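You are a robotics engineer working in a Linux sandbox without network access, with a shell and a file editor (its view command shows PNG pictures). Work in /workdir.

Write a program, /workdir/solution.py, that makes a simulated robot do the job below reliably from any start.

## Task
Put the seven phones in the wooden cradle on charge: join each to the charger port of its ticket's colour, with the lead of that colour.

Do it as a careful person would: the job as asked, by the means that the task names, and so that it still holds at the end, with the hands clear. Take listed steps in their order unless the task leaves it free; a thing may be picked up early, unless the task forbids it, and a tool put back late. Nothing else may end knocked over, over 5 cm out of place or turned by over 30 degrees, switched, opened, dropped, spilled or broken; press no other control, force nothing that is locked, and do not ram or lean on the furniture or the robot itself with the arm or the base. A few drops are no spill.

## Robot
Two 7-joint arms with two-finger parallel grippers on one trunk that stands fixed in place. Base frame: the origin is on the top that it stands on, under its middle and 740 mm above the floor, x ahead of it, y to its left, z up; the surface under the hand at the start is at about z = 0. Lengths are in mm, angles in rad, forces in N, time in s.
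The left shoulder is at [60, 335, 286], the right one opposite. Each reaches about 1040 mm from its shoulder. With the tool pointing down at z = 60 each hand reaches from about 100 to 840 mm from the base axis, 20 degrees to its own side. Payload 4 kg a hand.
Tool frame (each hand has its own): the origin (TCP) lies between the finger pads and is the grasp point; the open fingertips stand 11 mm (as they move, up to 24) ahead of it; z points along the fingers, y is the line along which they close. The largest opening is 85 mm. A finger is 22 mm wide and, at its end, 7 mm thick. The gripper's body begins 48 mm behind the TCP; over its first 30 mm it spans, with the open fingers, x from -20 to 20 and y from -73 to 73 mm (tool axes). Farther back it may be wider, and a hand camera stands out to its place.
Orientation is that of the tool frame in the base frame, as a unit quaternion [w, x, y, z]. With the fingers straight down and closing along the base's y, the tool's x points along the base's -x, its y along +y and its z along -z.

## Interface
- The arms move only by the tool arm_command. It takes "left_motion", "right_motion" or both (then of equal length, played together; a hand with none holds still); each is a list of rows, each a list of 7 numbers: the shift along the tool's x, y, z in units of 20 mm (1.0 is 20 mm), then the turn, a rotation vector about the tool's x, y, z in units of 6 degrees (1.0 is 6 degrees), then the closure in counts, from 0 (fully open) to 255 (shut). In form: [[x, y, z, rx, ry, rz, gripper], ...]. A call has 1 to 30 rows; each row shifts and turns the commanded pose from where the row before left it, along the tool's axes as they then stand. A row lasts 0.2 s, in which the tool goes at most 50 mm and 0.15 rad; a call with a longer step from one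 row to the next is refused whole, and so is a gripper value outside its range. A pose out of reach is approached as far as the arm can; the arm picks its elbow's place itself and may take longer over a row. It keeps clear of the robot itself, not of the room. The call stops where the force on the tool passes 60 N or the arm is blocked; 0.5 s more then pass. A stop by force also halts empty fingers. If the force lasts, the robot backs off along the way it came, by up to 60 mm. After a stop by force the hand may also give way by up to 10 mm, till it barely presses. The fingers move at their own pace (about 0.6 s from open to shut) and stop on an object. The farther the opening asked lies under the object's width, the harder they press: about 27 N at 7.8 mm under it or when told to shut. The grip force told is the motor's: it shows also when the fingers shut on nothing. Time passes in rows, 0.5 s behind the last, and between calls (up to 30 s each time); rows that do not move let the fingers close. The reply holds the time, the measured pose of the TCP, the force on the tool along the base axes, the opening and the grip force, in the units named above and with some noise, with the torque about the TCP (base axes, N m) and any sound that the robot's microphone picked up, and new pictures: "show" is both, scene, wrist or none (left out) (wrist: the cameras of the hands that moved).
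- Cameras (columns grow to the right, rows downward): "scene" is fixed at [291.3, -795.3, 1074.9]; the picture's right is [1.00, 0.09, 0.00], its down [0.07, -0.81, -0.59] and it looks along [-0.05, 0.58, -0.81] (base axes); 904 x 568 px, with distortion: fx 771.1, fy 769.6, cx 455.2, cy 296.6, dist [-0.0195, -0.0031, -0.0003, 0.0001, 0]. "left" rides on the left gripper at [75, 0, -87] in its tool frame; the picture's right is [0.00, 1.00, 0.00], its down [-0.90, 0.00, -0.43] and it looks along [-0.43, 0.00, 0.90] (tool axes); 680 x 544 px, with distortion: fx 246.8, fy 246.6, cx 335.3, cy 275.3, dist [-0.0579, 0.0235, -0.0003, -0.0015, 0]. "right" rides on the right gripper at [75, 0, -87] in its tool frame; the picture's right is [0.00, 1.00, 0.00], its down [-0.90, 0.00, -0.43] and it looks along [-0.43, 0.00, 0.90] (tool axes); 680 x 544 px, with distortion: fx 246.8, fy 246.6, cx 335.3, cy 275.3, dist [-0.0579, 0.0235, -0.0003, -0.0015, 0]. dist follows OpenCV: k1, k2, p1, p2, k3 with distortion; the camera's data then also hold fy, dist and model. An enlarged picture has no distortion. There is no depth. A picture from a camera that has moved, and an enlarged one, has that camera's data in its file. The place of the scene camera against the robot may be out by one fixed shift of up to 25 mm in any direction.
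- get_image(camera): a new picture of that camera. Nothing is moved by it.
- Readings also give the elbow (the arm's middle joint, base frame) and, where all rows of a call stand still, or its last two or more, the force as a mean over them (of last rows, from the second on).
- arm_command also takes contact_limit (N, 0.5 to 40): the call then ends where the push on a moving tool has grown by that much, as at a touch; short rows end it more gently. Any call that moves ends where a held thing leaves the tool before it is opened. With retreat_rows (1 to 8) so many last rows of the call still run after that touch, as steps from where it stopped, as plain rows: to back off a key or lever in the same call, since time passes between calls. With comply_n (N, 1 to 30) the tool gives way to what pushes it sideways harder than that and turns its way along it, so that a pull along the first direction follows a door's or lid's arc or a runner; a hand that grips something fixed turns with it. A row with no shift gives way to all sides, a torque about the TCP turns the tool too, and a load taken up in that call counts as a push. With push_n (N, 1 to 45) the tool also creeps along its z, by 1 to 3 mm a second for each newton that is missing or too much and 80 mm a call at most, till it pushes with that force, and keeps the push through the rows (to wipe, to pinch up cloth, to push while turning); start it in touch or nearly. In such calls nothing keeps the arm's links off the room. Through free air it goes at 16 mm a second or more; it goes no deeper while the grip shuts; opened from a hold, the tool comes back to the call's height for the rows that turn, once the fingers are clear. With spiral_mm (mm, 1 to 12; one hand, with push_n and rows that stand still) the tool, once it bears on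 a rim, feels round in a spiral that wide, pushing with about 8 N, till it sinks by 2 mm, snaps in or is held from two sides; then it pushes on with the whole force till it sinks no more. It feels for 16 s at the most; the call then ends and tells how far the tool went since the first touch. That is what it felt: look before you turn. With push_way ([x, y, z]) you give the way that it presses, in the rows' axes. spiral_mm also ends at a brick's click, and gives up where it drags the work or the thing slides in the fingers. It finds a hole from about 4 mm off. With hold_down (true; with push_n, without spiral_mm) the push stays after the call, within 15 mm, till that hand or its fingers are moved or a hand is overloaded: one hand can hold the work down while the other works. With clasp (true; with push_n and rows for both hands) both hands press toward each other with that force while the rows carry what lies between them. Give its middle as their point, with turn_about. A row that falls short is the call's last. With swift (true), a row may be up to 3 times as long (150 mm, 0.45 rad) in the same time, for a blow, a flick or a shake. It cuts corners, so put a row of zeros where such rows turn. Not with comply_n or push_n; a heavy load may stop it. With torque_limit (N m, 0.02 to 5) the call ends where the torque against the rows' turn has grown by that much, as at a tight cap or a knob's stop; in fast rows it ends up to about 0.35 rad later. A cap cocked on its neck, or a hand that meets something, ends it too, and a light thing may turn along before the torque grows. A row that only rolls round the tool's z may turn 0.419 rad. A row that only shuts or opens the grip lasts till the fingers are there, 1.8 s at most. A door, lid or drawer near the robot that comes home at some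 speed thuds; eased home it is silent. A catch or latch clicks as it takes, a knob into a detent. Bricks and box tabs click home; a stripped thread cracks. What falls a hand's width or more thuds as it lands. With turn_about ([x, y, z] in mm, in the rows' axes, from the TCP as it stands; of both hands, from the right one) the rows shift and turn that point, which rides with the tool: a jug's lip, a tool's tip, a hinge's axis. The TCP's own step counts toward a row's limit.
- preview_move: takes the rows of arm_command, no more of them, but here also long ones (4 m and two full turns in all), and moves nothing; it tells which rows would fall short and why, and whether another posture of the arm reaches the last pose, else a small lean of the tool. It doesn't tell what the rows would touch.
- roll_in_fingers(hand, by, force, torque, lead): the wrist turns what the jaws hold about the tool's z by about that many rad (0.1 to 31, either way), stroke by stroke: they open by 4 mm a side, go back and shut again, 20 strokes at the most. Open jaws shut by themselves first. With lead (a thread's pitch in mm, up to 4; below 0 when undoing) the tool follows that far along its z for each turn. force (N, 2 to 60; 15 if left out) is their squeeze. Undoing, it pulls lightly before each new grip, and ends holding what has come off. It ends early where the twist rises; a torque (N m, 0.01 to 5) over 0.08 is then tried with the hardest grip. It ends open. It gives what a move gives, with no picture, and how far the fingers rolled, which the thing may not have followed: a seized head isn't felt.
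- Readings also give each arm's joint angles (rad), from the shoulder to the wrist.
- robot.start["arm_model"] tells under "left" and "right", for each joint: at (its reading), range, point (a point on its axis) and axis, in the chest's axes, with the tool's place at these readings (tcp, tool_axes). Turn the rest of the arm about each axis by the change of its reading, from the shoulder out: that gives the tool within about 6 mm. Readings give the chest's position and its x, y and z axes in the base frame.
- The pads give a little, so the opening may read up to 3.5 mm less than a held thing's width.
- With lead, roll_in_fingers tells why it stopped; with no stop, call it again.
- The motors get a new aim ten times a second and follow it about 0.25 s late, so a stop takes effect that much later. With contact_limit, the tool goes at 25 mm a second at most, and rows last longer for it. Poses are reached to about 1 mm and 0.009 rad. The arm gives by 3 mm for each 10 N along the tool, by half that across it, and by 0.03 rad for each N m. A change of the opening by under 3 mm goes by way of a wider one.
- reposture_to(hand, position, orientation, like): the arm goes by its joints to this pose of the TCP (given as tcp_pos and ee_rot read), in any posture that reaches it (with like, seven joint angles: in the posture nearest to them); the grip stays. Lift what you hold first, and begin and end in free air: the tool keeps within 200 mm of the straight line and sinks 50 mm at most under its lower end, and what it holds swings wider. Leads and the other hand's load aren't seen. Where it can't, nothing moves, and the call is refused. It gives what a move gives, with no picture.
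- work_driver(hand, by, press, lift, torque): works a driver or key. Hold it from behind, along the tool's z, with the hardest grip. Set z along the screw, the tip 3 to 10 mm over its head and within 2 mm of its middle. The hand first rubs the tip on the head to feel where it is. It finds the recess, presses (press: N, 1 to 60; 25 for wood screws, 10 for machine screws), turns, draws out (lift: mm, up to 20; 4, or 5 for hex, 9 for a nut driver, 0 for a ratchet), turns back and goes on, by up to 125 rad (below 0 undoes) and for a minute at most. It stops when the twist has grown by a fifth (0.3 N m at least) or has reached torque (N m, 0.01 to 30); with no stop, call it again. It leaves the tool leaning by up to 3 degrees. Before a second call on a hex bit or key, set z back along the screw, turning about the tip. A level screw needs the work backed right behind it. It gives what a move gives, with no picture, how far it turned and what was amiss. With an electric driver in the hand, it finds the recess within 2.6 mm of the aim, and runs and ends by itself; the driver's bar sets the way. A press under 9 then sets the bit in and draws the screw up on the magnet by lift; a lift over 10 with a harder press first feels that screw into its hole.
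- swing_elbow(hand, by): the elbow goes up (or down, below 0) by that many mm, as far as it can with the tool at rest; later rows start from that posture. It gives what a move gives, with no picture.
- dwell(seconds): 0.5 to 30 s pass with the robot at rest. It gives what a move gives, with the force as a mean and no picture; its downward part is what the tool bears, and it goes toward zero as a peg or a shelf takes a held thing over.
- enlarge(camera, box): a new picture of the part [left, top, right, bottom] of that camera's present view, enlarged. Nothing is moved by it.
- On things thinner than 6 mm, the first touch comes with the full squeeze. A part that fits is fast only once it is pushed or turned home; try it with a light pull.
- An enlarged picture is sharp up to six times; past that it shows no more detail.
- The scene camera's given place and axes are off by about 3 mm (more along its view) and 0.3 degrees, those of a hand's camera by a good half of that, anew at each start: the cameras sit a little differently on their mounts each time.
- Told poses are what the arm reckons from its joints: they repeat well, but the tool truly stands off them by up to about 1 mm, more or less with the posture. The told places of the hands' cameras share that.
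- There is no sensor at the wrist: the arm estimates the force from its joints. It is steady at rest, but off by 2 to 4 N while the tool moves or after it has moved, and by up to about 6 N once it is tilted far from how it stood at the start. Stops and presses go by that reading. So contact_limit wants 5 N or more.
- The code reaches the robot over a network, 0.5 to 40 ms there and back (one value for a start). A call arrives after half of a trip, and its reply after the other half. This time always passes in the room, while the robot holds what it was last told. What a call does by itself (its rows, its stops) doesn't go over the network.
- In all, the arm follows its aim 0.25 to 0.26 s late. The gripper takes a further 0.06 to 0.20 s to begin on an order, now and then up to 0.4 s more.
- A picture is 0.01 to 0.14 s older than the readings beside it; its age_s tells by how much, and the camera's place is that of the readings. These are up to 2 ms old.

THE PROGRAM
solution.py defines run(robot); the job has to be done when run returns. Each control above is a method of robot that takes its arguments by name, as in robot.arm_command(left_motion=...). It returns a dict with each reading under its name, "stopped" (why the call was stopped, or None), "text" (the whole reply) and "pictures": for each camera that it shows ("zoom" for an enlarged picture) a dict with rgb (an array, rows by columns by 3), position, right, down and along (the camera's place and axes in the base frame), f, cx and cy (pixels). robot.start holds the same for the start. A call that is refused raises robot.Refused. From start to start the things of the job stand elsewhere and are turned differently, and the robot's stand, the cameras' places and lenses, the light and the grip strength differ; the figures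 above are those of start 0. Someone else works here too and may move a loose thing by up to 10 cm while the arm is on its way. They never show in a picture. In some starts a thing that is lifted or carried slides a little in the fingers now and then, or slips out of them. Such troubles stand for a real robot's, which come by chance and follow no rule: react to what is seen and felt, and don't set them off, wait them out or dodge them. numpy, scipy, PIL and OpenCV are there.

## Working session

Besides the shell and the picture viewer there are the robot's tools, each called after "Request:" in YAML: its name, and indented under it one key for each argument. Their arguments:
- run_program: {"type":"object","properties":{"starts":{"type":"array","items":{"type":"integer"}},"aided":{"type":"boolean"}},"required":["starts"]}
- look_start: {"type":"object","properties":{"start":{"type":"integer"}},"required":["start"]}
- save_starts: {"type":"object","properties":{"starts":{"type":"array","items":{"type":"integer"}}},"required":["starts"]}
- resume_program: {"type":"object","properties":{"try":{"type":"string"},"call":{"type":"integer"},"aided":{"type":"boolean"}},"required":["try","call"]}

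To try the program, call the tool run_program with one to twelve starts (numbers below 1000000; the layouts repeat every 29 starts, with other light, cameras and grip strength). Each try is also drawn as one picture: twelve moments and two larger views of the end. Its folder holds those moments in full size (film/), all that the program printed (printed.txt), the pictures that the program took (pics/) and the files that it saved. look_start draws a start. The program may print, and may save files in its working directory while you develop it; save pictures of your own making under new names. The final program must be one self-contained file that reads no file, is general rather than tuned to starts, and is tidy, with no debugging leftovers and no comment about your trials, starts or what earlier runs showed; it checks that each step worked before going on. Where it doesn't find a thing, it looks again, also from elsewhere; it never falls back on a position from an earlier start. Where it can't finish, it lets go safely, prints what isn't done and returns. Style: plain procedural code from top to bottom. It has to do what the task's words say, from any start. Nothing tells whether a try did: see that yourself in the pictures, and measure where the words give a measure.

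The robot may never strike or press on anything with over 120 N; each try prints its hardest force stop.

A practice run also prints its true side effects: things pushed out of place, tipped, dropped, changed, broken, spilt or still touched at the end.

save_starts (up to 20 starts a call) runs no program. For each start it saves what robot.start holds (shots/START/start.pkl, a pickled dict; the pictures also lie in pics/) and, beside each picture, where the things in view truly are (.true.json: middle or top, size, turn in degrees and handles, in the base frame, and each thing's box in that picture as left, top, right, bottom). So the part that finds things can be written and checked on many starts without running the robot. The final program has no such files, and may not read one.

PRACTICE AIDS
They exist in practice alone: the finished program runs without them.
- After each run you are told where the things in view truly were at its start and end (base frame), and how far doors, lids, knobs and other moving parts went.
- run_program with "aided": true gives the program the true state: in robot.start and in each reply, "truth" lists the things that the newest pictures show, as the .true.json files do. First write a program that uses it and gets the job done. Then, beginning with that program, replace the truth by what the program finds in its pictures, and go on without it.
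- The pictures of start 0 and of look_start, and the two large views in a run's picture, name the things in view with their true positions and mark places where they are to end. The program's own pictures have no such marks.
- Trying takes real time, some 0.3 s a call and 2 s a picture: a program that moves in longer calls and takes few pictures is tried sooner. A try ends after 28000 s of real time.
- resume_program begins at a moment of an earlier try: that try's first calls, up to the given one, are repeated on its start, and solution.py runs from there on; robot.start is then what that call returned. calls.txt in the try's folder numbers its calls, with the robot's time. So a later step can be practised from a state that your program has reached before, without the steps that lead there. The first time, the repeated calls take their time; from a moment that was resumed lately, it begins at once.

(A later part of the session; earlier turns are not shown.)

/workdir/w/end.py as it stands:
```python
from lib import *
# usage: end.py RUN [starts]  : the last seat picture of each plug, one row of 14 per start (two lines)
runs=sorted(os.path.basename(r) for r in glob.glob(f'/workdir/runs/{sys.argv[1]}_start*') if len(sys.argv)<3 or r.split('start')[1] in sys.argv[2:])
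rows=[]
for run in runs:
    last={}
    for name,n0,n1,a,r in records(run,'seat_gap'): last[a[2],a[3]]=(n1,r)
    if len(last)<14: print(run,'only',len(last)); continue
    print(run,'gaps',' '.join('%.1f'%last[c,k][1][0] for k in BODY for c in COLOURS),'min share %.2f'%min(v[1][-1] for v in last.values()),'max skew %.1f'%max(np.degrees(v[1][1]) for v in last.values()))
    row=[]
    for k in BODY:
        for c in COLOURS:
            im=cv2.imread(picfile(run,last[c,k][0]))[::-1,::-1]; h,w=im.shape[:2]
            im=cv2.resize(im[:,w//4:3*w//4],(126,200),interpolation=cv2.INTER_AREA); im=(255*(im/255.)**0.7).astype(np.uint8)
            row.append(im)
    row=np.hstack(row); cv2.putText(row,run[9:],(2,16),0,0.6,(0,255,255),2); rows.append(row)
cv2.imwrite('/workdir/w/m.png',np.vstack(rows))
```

Request:
run_program:
  starts: [109,110,111,112,113,114,115,116,117,118,119,120]

```text
start 109: the program ran to its end; ended at 1223 s after 689 calls; force stops 0; side effects: none; picture: runs/025_start109/film.png
truly, at the start (base frame, mm): blue charging lead middle [219.0, 22.0, 2.0]; blue wide plug middle [316.0, 26.0, 4.0], turned -99.0 degrees; blue narrow plug middle [309.0, -13.0, 4.0], turned -99.0 degrees; yellow charging lead middle [142.0, 131.0, 2.0]; yellow wide plug middle [230.0, 172.0, 4.0], turned -77.0 degrees; yellow narrow plug middle [239.0, 133.0, 4.0], turned -77.0 degrees; red charging lead middle [217.0, 101.0, 2.0]; red wide plug middle [314.0, 127.0, 4.0], turned -97.0 degrees; red narrow plug middle [308.0, 88.0, 4.0], turned -97.0 degrees; white charging lead middle [233.0, -178.0, 2.0]; white wide plug middle [315.0, -126.0, 4.0], turned -69.0 degrees; white narrow plug middle [329.0, -164.0, 4.0], turned -69.0 degrees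; green charging lead middle [219.0, -239.0, 2.0]; green wide plug middle [310.0, -204.0, 4.0], turned -82.0 degrees; green narrow plug middle [315.0, -244.0, 4.0], turned -82.0 degrees; purple charging lead middle [200.0, -70.0, 2.0]
truly, at the end (base frame, mm): blue charging lead middle [295.0, 108.0, 51.0]; blue wide plug middle [339.0, 30.0, 26.0], turned -90.0 degrees; blue narrow plug middle [408.0, 158.0, 73.0], turned -90.0 degrees; yellow charging lead middle [301.0, 53.0, 29.0]; yellow wide plug middle [338.0, 80.0, 26.0], turned -90.0 degrees; yellow narrow plug middle [408.0, 82.0, 73.0], turned -90.0 degrees; red charging lead middle [295.0, -35.0, 72.0]; red wide plug middle [339.0, -70.0, 26.0], turned -90.0 degrees; red narrow plug middle [408.0, 6.0, 73.0], turned -90.0 degrees; white charging lead middle [295.0, -57.0, 28.0]; white wide plug middle [339.0, -20.0, 26.0], turned -90.0 degrees; white narrow plug middle [408.0, -70.0, 73.0], turned -90.0 degrees; green charging lead middle [291.0, -173.0, 62.0]; green wide plug middle [338.0, -220.0, 26.0], turned -90.0 degrees; green narrow plug middle [408.0, -146.0, 73.0], turned -90.0 degrees; purple charging lead middle [292.0, -184.0, 30.0]

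start 110: the program ran to its end; ended at 924 s after 491 calls; force stops 0; side effects: none; picture: runs/025_start110/film.png
truly, at the start (base frame, mm): blue charging lead middle [243.0, 125.0, 2.0]; blue wide plug middle [340.0, 127.0, 4.0], turned -101.0 degrees; blue narrow plug middle [332.0, 88.0, 4.0], turned -101.0 degrees; yellow charging lead middle [234.0, 266.0, 2.0]; yellow wide plug middle [329.0, 289.0, 4.0], turned -88.0 degrees; yellow narrow plug middle [329.0, 249.0, 4.0], turned -88.0 degrees; red charging lead middle [281.0, 184.0, 2.0]; red wide plug middle [375.0, 208.0, 4.0], turned -88.0 degrees; red narrow plug middle [376.0, 168.0, 4.0], turned -88.0 degrees; white charging lead middle [193.0, 8.0, 2.0]; white wide plug middle [289.0, 25.0, 4.0], turned -91.0 degrees; white narrow plug middle [287.0, -15.0, 4.0], turned -91.0 degrees; green charging lead middle [258.0, -88.0, 2.0]; green wide plug middle [348.0, -50.0, 4.0], turned -78.0 degrees; green narrow plug middle [355.0, -89.0, 4.0], turned -78.0 degrees; purple charging lead middle [264.0, 42.0, 3.0]
truly, at the end (base frame, mm): blue charging lead middle [526.0, 412.0, 2.0]; blue wide plug middle [506.0, 512.0, 4.0], turned -1.0 degrees; blue narrow plug middle [560.0, 502.0, 4.0], turned -5.0 degrees; yellow charging lead middle [281.0, 154.0, 7.0]; yellow wide plug middle [388.0, 180.0, 25.0], turned -90.0 degrees; yellow narrow plug middle [355.0, 95.0, 4.0], turned -101.0 degrees; red charging lead middle [622.0, 412.0, 2.0]; red wide plug middle [602.0, 512.0, 4.0], turned -1.0 degrees; red narrow plug middle [661.0, 500.0, 4.0], turned -8.0 degrees; white charging lead middle [193.0, 8.0, 2.0]; white wide plug middle [289.0, 25.0, 4.0], turned -91.0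 degrees; white narrow plug middle [287.0, -15.0, 4.0], turned -91.0 degrees; green charging lead middle [258.0, -88.0, 2.0]; green wide plug middle [348.0, -50.0, 4.0], turned -78.0 degrees; green narrow plug middle [355.0, -89.0, 4.0], turned -78.0 degrees; purple charging lead middle [428.0, 408.0, 2.0]
too many steps

start 111: the program ran to its end; ended at 955 s after 558 calls; force stops 0; side effects: none; picture: runs/025_start111/film.png
truly, at the start (base frame, mm): blue charging lead middle [241.0, 101.0, 2.0]; blue wide plug middle [335.0, 126.0, 4.0], turned -88.0 degrees; blue narrow plug middle [336.0, 86.0, 4.0], turned -88.0 degrees; yellow charging lead middle [319.0, 331.0, 2.0]; yellow wide plug middle [415.0, 314.0, 4.0], turned -112.0 degrees; yellow narrow plug middle [399.0, 277.0, 4.0], turned -112.0 degrees; red charging lead middle [272.0, 224.0, 2.0]; red wide plug middle [370.0, 224.0, 4.0], turned -102.0 degrees; red narrow plug middle [360.0, 185.0, 4.0], turned -102.0 degrees; white charging lead middle [248.0, -67.0, 3.0]; white wide plug middle [340.0, -27.0, 4.0], turned -79.0 degrees; white narrow plug middle [342.0, -67.0, 4.0], turned -79.0 degrees; green charging lead middle [240.0, -118.0, 3.0]; green wide plug middle [332.0, -106.0, 5.0], turned -96.0 degrees; green narrow plug middle [338.0, -144.0, 4.0], turned -96.0 degrees; purple charging lead middle [226.0, 23.0, 2.0]
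truly, at the end (base frame, mm): blue charging lead middle [345.0, 208.0, 51.0]; blue wide plug middle [389.0, 130.0, 26.0], turned -90.0 degrees; blue narrow plug middle [458.0, 258.0, 73.0], turned -90.0 degrees; yellow charging lead middle [352.0, 153.0, 29.0]; yellow wide plug middle [388.0, 180.0, 26.0], turned -90.0 degrees; yellow narrow plug middle [458.0, 182.0, 73.0], turned -90.0 degrees; red charging lead middle [343.0, 85.0, 57.0]; red wide plug middle [389.0, 30.0, 26.0], turned -90.0 degrees; red narrow plug middle [457.0, 105.0, 73.0], turned -90.0 degrees; white charging lead middle [349.0, 39.0, 27.0]; white wide plug middle [388.0, 80.0, 25.0], turned -90.0 degrees; white narrow plug middle [457.0, 30.0, 74.0], turned -90.0 degrees; green charging lead middle [341.0, -73.0, 62.0]; green wide plug middle [388.0, -120.0, 26.0], turned -90.0 degrees; green narrow plug middle [458.0, -46.0, 73.0], turned -90.0 degrees; purple charging lead middle [342.0, -83.0, 30.0]

start 112: the program ran to its end; ended at 1121 s after 668 calls; force stops 0; side effects: none; picture: runs/025_start112/film.png
truly, at the start (base frame, mm): blue charging lead middle [220.0, 123.0, 2.0]; blue wide plug middle [318.0, 129.0, 4.0], turned -98.0 degrees; blue narrow plug middle [311.0, 90.0, 4.0], turned -98.0 degrees; yellow charging lead middle [207.0, 243.0, 3.0]; yellow wide plug middle [279.0, 308.0, 4.0], turned -58.0 degrees; yellow narrow plug middle [293.0, 285.0, 4.0], turned -53.0 degrees; red charging lead middle [231.0, 189.0, 3.0]; red wide plug middle [328.0, 208.0, 4.0], turned -89.0 degrees; red narrow plug middle [325.0, 170.0, 4.0], turned -90.0 degrees; white charging lead middle [200.0, -46.0, 2.0]; white wide plug middle [295.0, -26.0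, 4.0], turned -90.0 degrees; white narrow plug middle [294.0, -66.0, 4.0], turned -90.0 degrees; green charging lead middle [196.0, -110.0, 2.0]; green wide plug middle [293.0, -97.0, 4.0], turned -95.0 degrees; green narrow plug middle [288.0, -137.0, 4.0], turned -95.0 degrees; purple charging lead middle [222.0, 52.0, 2.0]
truly, at the end (base frame, mm): blue charging lead middle [295.0, 208.0, 50.0]; blue wide plug middle [339.0, 130.0, 26.0], turned -90.0 degrees; blue narrow plug middle [408.0, 258.0, 73.0], turned -90.0 degrees; yellow charging lead middle [302.0, 153.0, 29.0]; yellow wide plug middle [339.0, 180.0, 26.0], turned -90.0 degrees; yellow narrow plug middle [408.0, 182.0, 73.0], turned -90.0 degrees; red charging lead middle [291.0, 81.0, 60.0]; red wide plug middle [338.0, 30.0, 27.0], turned -90.0 degrees; red narrow plug middle [408.0, 106.0, 73.0], turned -90.0 degrees; white charging lead middle [295.0, 42.0, 28.0]; white wide plug middle [339.0, 80.0, 26.0], turned -90.0 degrees; white narrow plug middle [408.0, 30.0, 73.0], turned -90.0 degrees; green charging lead middle [292.0, -69.0, 60.0]; green wide plug middle [339.0, -120.0, 26.0], turned -90.0 degrees; green narrow plug middle [407.0, -46.0, 73.0], turned -90.0 degrees; purple charging lead middle [291.0, -83.0, 30.0]

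start 113: the program ran to its end; ended at 969 s after 566 calls; force stops 0; side effects: none; picture: runs/025_start113/film.png
truly, at the start (base frame, mm): blue charging lead middle [240.0, 109.0, 3.0]; blue wide plug middle [336.0, 128.0, 5.0], turned -91.0 degrees; blue narrow plug middle [335.0, 88.0, 4.0], turned -91.0 degrees; yellow charging lead middle [372.0, 352.0, 2.0]; yellow wide plug middle [463.0, 317.0, 4.0], turned -123.0 degrees; yellow narrow plug middle [441.0, 284.0, 4.0], turned -123.0 degrees; red charging lead middle [263.0, 154.0, 3.0]; red wide plug middle [345.0, 206.0, 4.0], turned -69.0 degrees; red narrow plug middle [358.0, 169.0, 4.0], turned -70.0 degrees; white charging lead middle [250.0, -46.0, 2.0]; white wide plug middle [345.0, -26.0, 4.0], turned -90.0 degrees; white narrow plug middle [344.0, -66.0, 4.0], turned -90.0 degrees; green charging lead middle [232.0, -134.0, 2.0]; green wide plug middle [326.0, -107.0, 4.0], turned -86.0 degrees; green narrow plug middle [327.0, -147.0, 4.0], turned -86.0 degrees; purple charging lead middle [205.0, 35.0, 2.0]
truly, at the end (base frame, mm): blue charging lead middle [344.0, 208.0, 50.0]; blue wide plug middle [388.0, 130.0, 26.0], turned -90.0 degrees; blue narrow plug middle [458.0, 258.0, 73.0], turned -90.0 degrees; yellow charging lead middle [352.0, 152.0, 29.0]; yellow wide plug middle [388.0, 180.0, 27.0], turned -90.0 degrees; yellow narrow plug middle [458.0, 182.0, 73.0], turned -90.0 degrees; red charging lead middle [343.0, 85.0, 58.0]; red wide plug middle [388.0, 30.0, 26.0], turned -90.0 degrees; red narrow plug middle [458.0, 106.0, 73.0], turned -90.0 degrees; white charging lead middle [350.0, 39.0, 28.0]; white wide plug middle [388.0, 80.0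, 26.0], turned -90.0 degrees; white narrow plug middle [457.0, 29.0, 74.0], turned -90.0 degrees; green charging lead middle [342.0, -70.0, 61.0]; green wide plug middle [389.0, -120.0, 26.0], turned -90.0 degrees; green narrow plug middle [458.0, -47.0, 73.0], turned -90.0 degrees; purple charging lead middle [342.0, -84.0, 30.0]

start 114: the program ran to its end; ended at 921 s after 555 calls; force stops 0; side effects: none; picture: runs/025_start114/film.png
truly, at the start (base frame, mm): blue charging lead middle [241.0, 103.0, 2.0]; blue wide plug middle [336.0, 126.0, 4.0], turned -88.0 degrees; blue narrow plug middle [336.0, 86.0, 4.0], turned -88.0 degrees; yellow charging lead middle [200.0, 318.0, 2.0]; yellow wide plug middle [295.0, 296.0, 4.0], turned -115.0 degrees; yellow narrow plug middle [277.0, 260.0, 4.0], turned -115.0 degrees; red charging lead middle [244.0, 229.0, 2.0]; red wide plug middle [340.0, 253.0, 4.0], turned -97.0 degrees; red narrow plug middle [334.0, 213.0, 4.0], turned -97.0 degrees; white charging lead middle [258.0, -60.0, 2.0]; white wide plug middle [349.0, -25.0, 4.0], turned -81.0 degrees; white narrow plug middle [354.0, -64.0, 4.0], turned -81.0 degrees; green charging lead middle [239.0, -123.0, 2.0]; green wide plug middle [334.0, -101.0, 4.0], turned -89.0 degrees; green narrow plug middle [333.0, -141.0, 4.0], turned -89.0 degrees; purple charging lead middle [238.0, 37.0, 2.0]
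truly, at the end (base frame, mm): blue charging lead middle [345.0, 208.0, 51.0]; blue wide plug middle [389.0, 130.0, 26.0], turned -90.0 degrees; blue narrow plug middle [458.0, 258.0, 73.0], turned -90.0 degrees; yellow charging lead middle [352.0, 153.0, 29.0]; yellow wide plug middle [389.0, 180.0, 26.0], turned -90.0 degrees; yellow narrow plug middle [458.0, 182.0, 73.0], turned -90.0 degrees; red charging lead middle [345.0, 70.0, 61.0]; red wide plug middle [389.0, 30.0, 26.0], turned -90.0 degrees; red narrow plug middle [458.0, 106.0, 73.0], turned -90.0 degrees; white charging lead middle [350.0, 39.0, 28.0]; white wide plug middle [388.0, 80.0, 26.0], turned -90.0 degrees; white narrow plug middle [457.0, 30.0, 74.0], turned -90.0 degrees; green charging lead middle [342.0, -70.0, 62.0]; green wide plug middle [389.0, -120.0, 26.0], turned -90.0 degrees; green narrow plug middle [458.0, -46.0, 73.0], turned -90.0 degrees; purple charging lead middle [341.0, -84.0, 30.0]

start 115: the program ran to its end; ended at 978 s after 581 calls; force stops 0; side effects: none; picture: runs/025_start115/film.png
truly, at the start (base frame, mm): blue charging lead middle [212.0, 131.0, 3.0]; blue wide plug middle [308.0, 128.0, 5.0], turned -104.0 degrees; blue narrow plug middle [300.0, 89.0, 4.0], turned -105.0 degrees; yellow charging lead middle [327.0, 257.0, 2.0]; yellow wide plug middle [419.0, 291.0, 4.0], turned -82.0 degrees; yellow narrow plug middle [424.0, 251.0, 4.0], turned -82.0 degrees; red charging lead middle [273.0, 172.0, 2.0]; red wide plug middle [357.0, 223.0, 4.0], turned -71.0 degrees; red narrow plug middle [369.0, 185.0, 4.0], turned -71.0 degrees; white charging lead middle [247.0, -39.0, 2.0]; white wide plug middle [344.0,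 -21.0, 4.0], turned -91.0 degrees; white narrow plug middle [341.0, -61.0, 4.0], turned -91.0 degrees; green charging lead middle [221.0, -103.0, 2.0]; green wide plug middle [319.0, -96.0, 4.0], turned -97.0 degrees; green narrow plug middle [312.0, -135.0, 4.0], turned -97.0 degrees; purple charging lead middle [271.0, 25.0, 2.0]
truly, at the end (base frame, mm): blue charging lead middle [345.0, 208.0, 51.0]; blue wide plug middle [389.0, 130.0, 26.0], turned -90.0 degrees; blue narrow plug middle [458.0, 258.0, 73.0], turned -90.0 degrees; yellow charging lead middle [351.0, 153.0, 29.0]; yellow wide plug middle [389.0, 180.0, 26.0], turned -90.0 degrees; yellow narrow plug middle [458.0, 182.0, 73.0], turned -90.0 degrees; red charging lead middle [341.0, 82.0, 59.0]; red wide plug middle [389.0, 30.0, 26.0], turned -90.0 degrees; red narrow plug middle [458.0, 106.0, 73.0], turned -90.0 degrees; white charging lead middle [350.0, 39.0, 28.0]; white wide plug middle [388.0, 80.0, 26.0], turned -90.0 degrees; white narrow plug middle [457.0, 29.0, 74.0], turned -90.0 degrees; green charging lead middle [342.0, -72.0, 63.0]; green wide plug middle [388.0, -120.0, 26.0], turned -90.0 degrees; green narrow plug middle [458.0, -46.0, 73.0], turned -90.0 degrees; purple charging lead middle [341.0, -84.0, 31.0]

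start 116: the program ran to its end; ended at 969 s after 586 calls; force stops 0; side effects: none; picture: runs/025_start116/film.png
truly, at the start (base frame, mm): blue charging lead middle [214.0, 42.0, 3.0]; blue wide plug middle [305.0, 76.0, 4.0], turned -81.0 degrees; blue narrow plug middle [310.0, 37.0, 4.0], turned -81.0 degrees; yellow charging lead middle [223.0, 264.0, 2.0]; yellow wide plug middle [315.0, 231.0, 4.0], turned -122.0 degrees; yellow narrow plug middle [293.0, 198.0, 4.0], turned -122.0 degrees; red charging lead middle [276.0, 129.0, 2.0]; red wide plug middle [370.0, 156.0, 4.0], turned -86.0 degrees; red narrow plug middle [372.0, 116.0, 4.0], turned -86.0 degrees; white charging lead middle [263.0, -84.0, 2.0]; white wide plug middle [360.0, -77.0, 4.0], turned -98.0 degrees; white narrow plug middle [353.0, -116.0, 4.0], turned -98.0 degrees; green charging lead middle [248.0, -165.0, 2.0]; green wide plug middle [345.0, -153.0, 4.0], turned -95.0 degrees; green narrow plug middle [340.0, -193.0, 4.0], turned -95.0 degrees; purple charging lead middle [285.0, 39.0, 2.0]
truly, at the end (base frame, mm): blue charging lead middle [345.0, 158.0, 50.0]; blue wide plug middle [389.0, 80.0, 26.0], turned -90.0 degrees; blue narrow plug middle [458.0, 208.0, 73.0], turned -90.0 degrees; yellow charging lead middle [352.0, 103.0, 29.0]; yellow wide plug middle [388.0, 130.0, 26.0], turned -90.0 degrees; yellow narrow plug middle [458.0, 132.0, 73.0], turned -90.0 degrees; red charging lead middle [343.0, 35.0, 57.0]; red wide plug middle [389.0, -20.0, 26.0], turned -90.0 degrees; red narrow plug middle [458.0, 56.0, 73.0], turned -90.0 degrees; white charging lead middle [345.0, -7.0, 28.0]; white wide plug middle [389.0, 30.0,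 26.0], turned -90.0 degrees; white narrow plug middle [457.0, -19.0, 73.0], turned -91.0 degrees; green charging lead middle [342.0, -120.0, 61.0]; green wide plug middle [389.0, -170.0, 26.0], turned -90.0 degrees; green narrow plug middle [458.0, -96.0, 73.0], turned -90.0 degrees; purple charging lead middle [342.0, -133.0, 29.0]

start 117: the program ran to its end; ended at 976 s after 587 calls; force stops 0; side effects: none; picture: runs/025_start117/film.png
truly, at the start (base frame, mm): blue charging lead middle [231.0, 171.0, 2.0]; blue wide plug middle [328.0, 174.0, 4.0], turned -100.0 degrees; blue narrow plug middle [323.0, 151.0, 4.0], turned -89.0 degrees; yellow charging lead middle [241.0, 295.0, 2.0]; yellow wide plug middle [328.0, 339.0, 4.0], turned -74.0 degrees; yellow narrow plug middle [337.0, 301.0, 4.0], turned -74.0 degrees; red charging lead middle [179.0, 224.0, 2.0]; red wide plug middle [271.0, 257.0, 4.0], turned -81.0 degrees; red narrow plug middle [276.0, 217.0, 4.0], turned -83.0 degrees; white charging lead middle [266.0, -14.0, 2.0]; white wide plug middle [357.0, 23.0, 4.0], turned -80.0 degrees; white narrow plug middle [363.0, -17.0, 4.0], turned -80.0 degrees; green charging lead middle [213.0, -78.0, 2.0]; green wide plug middle [308.0, -58.0, 4.0], turned -90.0 degrees; green narrow plug middle [307.0, -98.0, 4.0], turned -90.0 degrees; purple charging lead middle [281.0, 110.0, 2.0]
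truly, at the end (base frame, mm): blue charging lead middle [345.0, 258.0, 50.0]; blue wide plug middle [389.0, 180.0, 26.0], turned -90.0 degrees; blue narrow plug middle [458.0, 308.0, 73.0], turned -90.0 degrees; yellow charging lead middle [351.0, 203.0, 29.0]; yellow wide plug middle [389.0, 230.0, 26.0], turned -90.0 degrees; yellow narrow plug middle [457.0, 231.0, 73.0], turned -90.0 degrees; red charging lead middle [343.0, 135.0, 58.0]; red wide plug middle [389.0, 80.0, 26.0], turned -90.0 degrees; red narrow plug middle [458.0, 156.0, 73.0], turned -90.0 degrees; white charging lead middle [345.0, 93.0, 28.0]; white wide plug middle [388.0, 130.0, 26.0], turned -90.0 degrees; white narrow plug middle [458.0, 81.0, 73.0], turned -91.0 degrees; green charging lead middle [342.0, -21.0, 62.0]; green wide plug middle [389.0, -70.0, 26.0], turned -90.0 degrees; green narrow plug middle [458.0, 4.0, 73.0], turned -90.0 degrees; purple charging lead middle [341.0, -33.0, 30.0]

start 118: the program ran to its end; ended at 1257 s after 726 calls; force stops 0; side effects: none; picture: runs/025_start118/film.png
truly, at the start (base frame, mm): blue charging lead middle [241.0, 137.0, 2.0]; blue wide plug middle [332.0, 173.0, 4.0], turned -81.0 degrees; blue narrow plug middle [338.0, 133.0, 4.0], turned -81.0 degrees; yellow charging lead middle [302.0, 355.0, 2.0]; yellow wide plug middle [397.0, 333.0, 4.0], turned -115.0 degrees; yellow narrow plug middle [379.0, 297.0, 4.0], turned -115.0 degrees; red charging lead middle [280.0, 210.0, 2.0]; red wide plug middle [368.0, 253.0, 4.0], turned -76.0 degrees; red narrow plug middle [376.0, 214.0, 4.0], turned -76.0 degrees; white charging lead middle [232.0, 5.0, 2.0]; white wide plug middle [328.0, 25.0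, 4.0], turned -90.0 degrees; white narrow plug middle [327.0, -15.0, 4.0], turned -90.0 degrees; green charging lead middle [270.0, -82.0, 2.0]; green wide plug middle [363.0, -52.0, 4.0], turned -84.0 degrees; green narrow plug middle [366.0, -92.0, 4.0], turned -84.0 degrees; purple charging lead middle [252.0, 71.0, 2.0]
truly, at the end (base frame, mm): blue charging lead middle [345.0, 258.0, 51.0]; blue wide plug middle [388.0, 180.0, 26.0], turned -90.0 degrees; blue narrow plug middle [458.0, 308.0, 73.0], turned -90.0 degrees; yellow charging lead middle [351.0, 203.0, 29.0]; yellow wide plug middle [388.0, 230.0, 26.0], turned -90.0 degrees; yellow narrow plug middle [457.0, 232.0, 73.0], turned -90.0 degrees; red charging lead middle [343.0, 135.0, 58.0]; red wide plug middle [388.0, 80.0, 26.0], turned -90.0 degrees; red narrow plug middle [458.0, 156.0, 73.0], turned -90.0 degrees; white charging lead middle [345.0, 93.0, 28.0]; white wide plug middle [388.0, 130.0, 26.0], turned -90.0 degrees; white narrow plug middle [458.0, 80.0, 73.0], turned -91.0 degrees; green charging lead middle [342.0, -22.0, 64.0]; green wide plug middle [389.0, -70.0, 26.0], turned -90.0 degrees; green narrow plug middle [458.0, 4.0, 73.0], turned -90.0 degrees; purple charging lead middle [341.0, -34.0, 31.0]

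start 119: the program ran to its end; ended at 1013 s after 600 calls; force stops 0; side effects: none; picture: runs/025_start119/film.png
truly, at the start (base frame, mm): blue charging lead middle [217.0, 124.0, 2.0]; blue wide plug middle [315.0, 125.0, 4.0], turned -101.0 degrees; blue narrow plug middle [306.0, 86.0, 4.0], turned -101.0 degrees; yellow charging lead middle [255.0, 251.0, 2.0]; yellow wide plug middle [347.0, 281.0, 4.0], turned -84.0 degrees; yellow narrow plug middle [351.0, 241.0, 4.0], turned -84.0 degrees; red charging lead middle [234.0, 190.0, 2.0]; red wide plug middle [331.0, 201.0, 4.0], turned -95.0 degrees; red narrow plug middle [326.0, 161.0, 4.0], turned -95.0 degrees; white charging lead middle [255.0, -62.0, 2.0]; white wide plug middle [346.0, -27.0, 4.0], turned -81.0 degrees; white narrow plug middle [351.0, -67.0, 4.0], turned -81.0 degrees; green charging lead middle [250.0, -120.0, 2.0]; green wide plug middle [347.0, -102.0, 4.0], turned -90.0 degrees; green narrow plug middle [343.0, -141.0, 4.0], turned -92.0 degrees; purple charging lead middle [250.0, 30.0, 2.0]
truly, at the end (base frame, mm): blue charging lead middle [345.0, 208.0, 50.0]; blue wide plug middle [389.0, 130.0, 26.0], turned -90.0 degrees; blue narrow plug middle [458.0, 258.0, 73.0], turned -90.0 degrees; yellow charging lead middle [351.0, 153.0, 29.0]; yellow wide plug middle [388.0, 180.0, 26.0], turned -90.0 degrees; yellow narrow plug middle [458.0, 182.0, 73.0], turned -90.0 degrees; red charging lead middle [343.0, 84.0, 59.0]; red wide plug middle [389.0, 30.0, 26.0], turned -90.0 degrees; red narrow plug middle [458.0, 106.0, 73.0], turned -90.0 degrees; white charging lead middle [344.0, 45.0, 31.0]; white wide plug middle [388.0, 80.0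, 26.0], turned -90.0 degrees; white narrow plug middle [458.0, 30.0, 73.0], turned -90.0 degrees; green charging lead middle [342.0, -71.0, 59.0]; green wide plug middle [389.0, -120.0, 26.0], turned -90.0 degrees; green narrow plug middle [457.0, -46.0, 72.0], turned -90.0 degrees; purple charging lead middle [341.0, -84.0, 30.0]

start 120: the program ran to its end; ended at 921 s after 556 calls; force stops 0; side effects: none; picture: runs/025_start120/film.png
truly, at the start (base frame, mm): blue charging lead middle [226.0, 36.0, 2.0]; blue wide plug middle [316.0, 73.0, 4.0], turned -79.0 degrees; blue narrow plug middle [323.0, 33.0, 4.0], turned -79.0 degrees; yellow charging lead middle [251.0, 237.0, 3.0]; yellow wide plug middle [342.0, 274.0, 4.0], turned -80.0 degrees; yellow narrow plug middle [346.0, 233.0, 4.0], turned -79.0 degrees; red charging lead middle [205.0, 192.0, 3.0]; red wide plug middle [299.0, 168.0, 5.0], turned -117.0 degrees; red narrow plug middle [282.0, 131.0, 4.0], turned -116.0 degrees; white charging lead middle [219.0, -79.0, 2.0]; white wide plug middle [317.0, -73.0, 4.0], turned -98.0 degrees; white narrow plug middle [310.0, -113.0, 4.0], turned -98.0 degrees; green charging lead middle [151.0, -196.0, 2.0]; green wide plug middle [239.0, -155.0, 4.0], turned -77.0 degrees; green narrow plug middle [247.0, -194.0, 4.0], turned -77.0 degrees; purple charging lead middle [200.0, -20.0, 2.0]
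truly, at the end (base frame, mm): blue charging lead middle [295.0, 158.0, 50.0]; blue wide plug middle [339.0, 80.0, 26.0], turned -90.0 degrees; blue narrow plug middle [408.0, 208.0, 73.0], turned -90.0 degrees; yellow charging lead middle [301.0, 103.0, 29.0]; yellow wide plug middle [338.0, 130.0, 26.0], turned -90.0 degrees; yellow narrow plug middle [408.0, 132.0, 73.0], turned -90.0 degrees; red charging lead middle [291.0, 33.0, 59.0]; red wide plug middle [338.0, -20.0, 26.0], turned -90.0 degrees; red narrow plug middle [408.0, 56.0, 73.0], turned -90.0 degrees; white charging lead middle [295.0, -7.0, 29.0]; white wide plug middle [338.0, 30.0, 27.0], turned -90.0 degrees; white narrow plug middle [408.0, -20.0, 73.0], turned -90.0 degrees; green charging lead middle [292.0, -121.0, 63.0]; green wide plug middle [339.0, -170.0, 26.0], turned -90.0 degrees; green narrow plug middle [408.0, -96.0, 73.0], turned -90.0 degrees; purple charging lead middle [291.0, -134.0, 30.0]
```

```bash
cd /workdir && python3 w/lg.py 025 | cut -c1-900; cd w && python3 end.py 025
```

```text
start109 [re] 35:Ple [bl] 63:Ple 81:Sye 109:Fye [pu] 145:Ple 162:Sbl 191:Fbl 217:Swh 246:Fwh [gr] 283:Ple 301:Sre 331:Fre 359:Spu TWIST 378:LAYle 378:Ple 396:Spu pinch 406:LAYle 406:Ple 423:Spu 452:Fpu 480:Sor 512:For 539:Sgr TWIST 558:LAYle 558:Ple 576:Sgr pinch 586:LAYle 586:Ple 603:Sgr 634:Fgr #688 t1223  END real 1261.32 cpu 57.11

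start110 !22 charger's labels or phones' tickets were not found! [re] 61:Ple [bl] 89:Ple [pu] 118:Ple 135:Sye TWIST 153:LAYle 153:Ple 170:Sye pinch 181:LAYle 181:Ple 198:Sye TWIST 216:LAYle 216:Ple 233:Sye pinch 243:LAYle 243:Ple 260:Sye TWIST 278:LAYle 278:Ple 295:Sye !305 grip on yellow lead missed! 312:Sye !322 grip on yellow lead missed! 329:Sye !339 grip on yellow lead missed! 346:Sye pinch 372:LAYle 372:Ple 389:Sye TWIST 407:LAYle 407:Ple 424:Sye pinch 441:LAYle 441:Ple 458:Sye 485:Fye !491 no plug of yellow lead was found that can be gripped! #491 t924  END real 910.54 cpu 49.75

start111 [re] 35:Ple [bl] 64:Ple 82:Sye 111:Fye [pu] 149:Ple 166:Sbl 195:Fbl [gr] 231:Ple 249:Swh 278:Fwh 305:Sre 336:Fre 362:Spu 391:Fpu 419:Sor 448:For 475:Sgr 505:Fgr #557 t955  END real 974.06 cpu 47.67

start112 [bl] 35:Ple [pu] 64:Ple [re] 92:Ple 109:Sye pinch 120:LAYle 140:Sye pinch 150:LAYle 150:Ple 167:Sye !184 grip on yellow lead missed! 191:Sye pinch 207:LAYle 207:Ple 224:Sye 253:Fye 279:Sbl 308:Fbl 334:Swh 363:Fwh [gr] 399:Ple 416:Sre 446:Fre 472:Spu 501:Fpu 529:Sor 558:For 585:Sgr 615:Fgr #667 t1121  END real 1102.86 cpu 60.10

start113 [bl] 35:Ple [re] 63:Ple 80:Sye 116:Fye [pu] 154:Ple 171:Sbl 200:Fbl 226:Swh 256:Fwh [gr] 293:Ple 310:Sre 340:Fre 366:Spu 395:Fpu 424:Sor 456:For 483:Sgr 512:Fgr #565 t969  END real 989.83 cpu 48.01

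start114 [re] 35:Ple [bl] 62:Ple 80:Sye 109:Fye [pu] 147:Ple 164:Sbl 193:Fbl 219:Swh 248:Fwh [gr] 285:Ple 303:Sre 333:Fre 359:Spu 388:Fpu 416:Sor 445:For 472:Sgr 502:Fgr #554 t921  END real 947.30 cpu 47.51

start115 [bl] 35:Ple [re] 63:Ple 81:Sye 110:Fye [pu] 148:Ple 166:Sbl 195:Fbl 221:Swh 249:Fwh [gr] 286:Ple 303:Sre pinch 313:LAYle 313:Ple 330:Sre 360:Fre 386:Spu 415:Fpu 443:Sor 472:For 499:Sgr 528:Fgr #580 t978  END real 981.27 cpu 49.93

start116 [re] 35:Ple [pu] 63:Ple [bl] 91:Ple 108:Sye 136:Fye 164:Sbl 193:Fbl 219:Swh 248:Fwh [gr] 285:Ple 303:Sre 333:Fre 361:Spu 390:Fpu 418:Sor 429:LAYri 447:Sor 476:For 503:Sgr 533:Fgr #585 t969  END real 983.19 cpu 50.63

start117 [re] 35:Ple [bl] pinch 63:Ple [pu] 91:Ple 109:Sye 138:Fye 164:Sbl 194:Fbl 220:Swh 250:Fwh [gr] 287:Ple 305:Sre 335:Fre 361:Spu 391:Fpu 419:Sor 430:LAYri 448:Sor 477:For 504:Sgr 534:Fgr #586 t976  END real 969.22 cpu 49.68

start118 [re] 35:Ple [bl] 64:Ple 81:Sye 110:Fye [pu] 148:Ple 165:Sbl 195:Fbl 221:Swh 250:Fwh [gr] 287:Ple 305:Sre 335:Fre 361:Spu 391:Fpu 419:Sor 430:LAYri 448:Sor TWIST 467:LAYri 485:Sor pinch 496:LAYri 514:Sor TWIST 539:LAYri 557:Sor pinch 569:LAYri 587:Sor 616:For 643:Sgr 673:Fgr #725 t1257  END real 1264.22 cpu 60.47

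start119 [re] 35:Ple [bl] 62:Ple 79:Sye 108:Fye [pu] 144:Ple 161:Sbl 191:Fbl 217:Swh NOFIT 245:LAYle 245:Ple 263:Swh 293:Fwh [gr] 329:Ple 347:Sre 377:Fre 403:Spu 433:Fpu 461:Sor 490:For 517:Sgr 547:Fgr #599 t1013  END real 1022.14 cpu 50.84

start120 [bl] 35:Ple [re] 63:Ple 80:Sye 108:Fye [pu] 145:Ple 162:Sbl 191:Fbl 217:Swh 247:Fwh [gr] 284:Ple 302:Sre 332:Fre 360:Spu 389:Fpu 417:Sor 446:For 473:Sgr 503:Fgr #555 t921  END real 945.13 cpu 48.30

025_start109 gaps -0.7 -1.1 -0.2 -0.9 -0.2 -0.9 -0.7 -0.8 -1.0 -0.6 -0.8 -0.8 -0.5 -0.7 min share 0.52 max skew 0.4
025_start110 only 0
025_start111 gaps -1.9 -1.4 -1.6 -1.1 -2.0 -1.6 -1.5 -0.9 -2.6 -1.1 -2.1 -0.7 -1.8 -1.0 min share 0.50 max skew 0.7
025_start112 gaps -1.0 -1.7 -0.8 -1.8 -0.6 -1.5 -0.9 -1.9 -0.6 -2.2 -0.8 -2.7 -0.6 -1.0 min share 0.58 max skew 0.9
025_start113 gaps -2.2 -1.7 -0.5 -2.3 -1.1 -1.2 -1.7 -1.8 -2.4 -1.4 -1.2 -0.7 -1.7 -2.1 min share 0.51 max skew 0.7
025_start114 gaps -1.4 -1.4 -0.8 -1.5 -1.0 -1.2 -1.0 -1.5 -0.5 -1.8 -0.9 -1.9 -0.7 -1.4 min share 0.47 max skew 0.8
025_start115 gaps -0.9 -0.6 -0.6 -0.8 -0.8 -0.8 -0.6 -0.9 -0.9 -0.9 -0.7 -1.0 -0.8 -0.8 min share 0.50 max skew 0.6
025_start116 gaps 0.2 0.4 0.3 0.1 0.1 0.1 0.0 -0.9 -1.4 -0.8 -1.1 -0.6 -0.9 -0.4 min share 0.60 max skew 0.7
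025_start117 gaps -0.7 -0.3 -0.9 -0.3 -1.0 -0.5 -0.7 -0.6 -0.6 -0.6 0.5 -1.1 -0.7 -0.1 min share 0.60 max skew 0.7
025_start118 gaps -0.2 -0.3 -0.5 -0.4 -0.4 -0.0 -0.3 -0.4 -0.6 -0.4 -0.3 -0.6 -0.4 -0.1 min share 0.50 max skew 0.7
025_start119 gaps -0.2 -0.7 -1.1 -0.6 -0.8 -1.1 -0.6 -0.8 -0.8 -0.8 -0.6 -1.1 -0.7 -1.0 min share 0.50 max skew 0.8
025_start120 gaps -0.0 -0.2 -0.0 -0.5 -0.3 -0.2 -0.3 -0.9 -0.9 -0.6 -0.7 -0.6 -0.9 -0.7 min share 0.53 max skew 0.6
```

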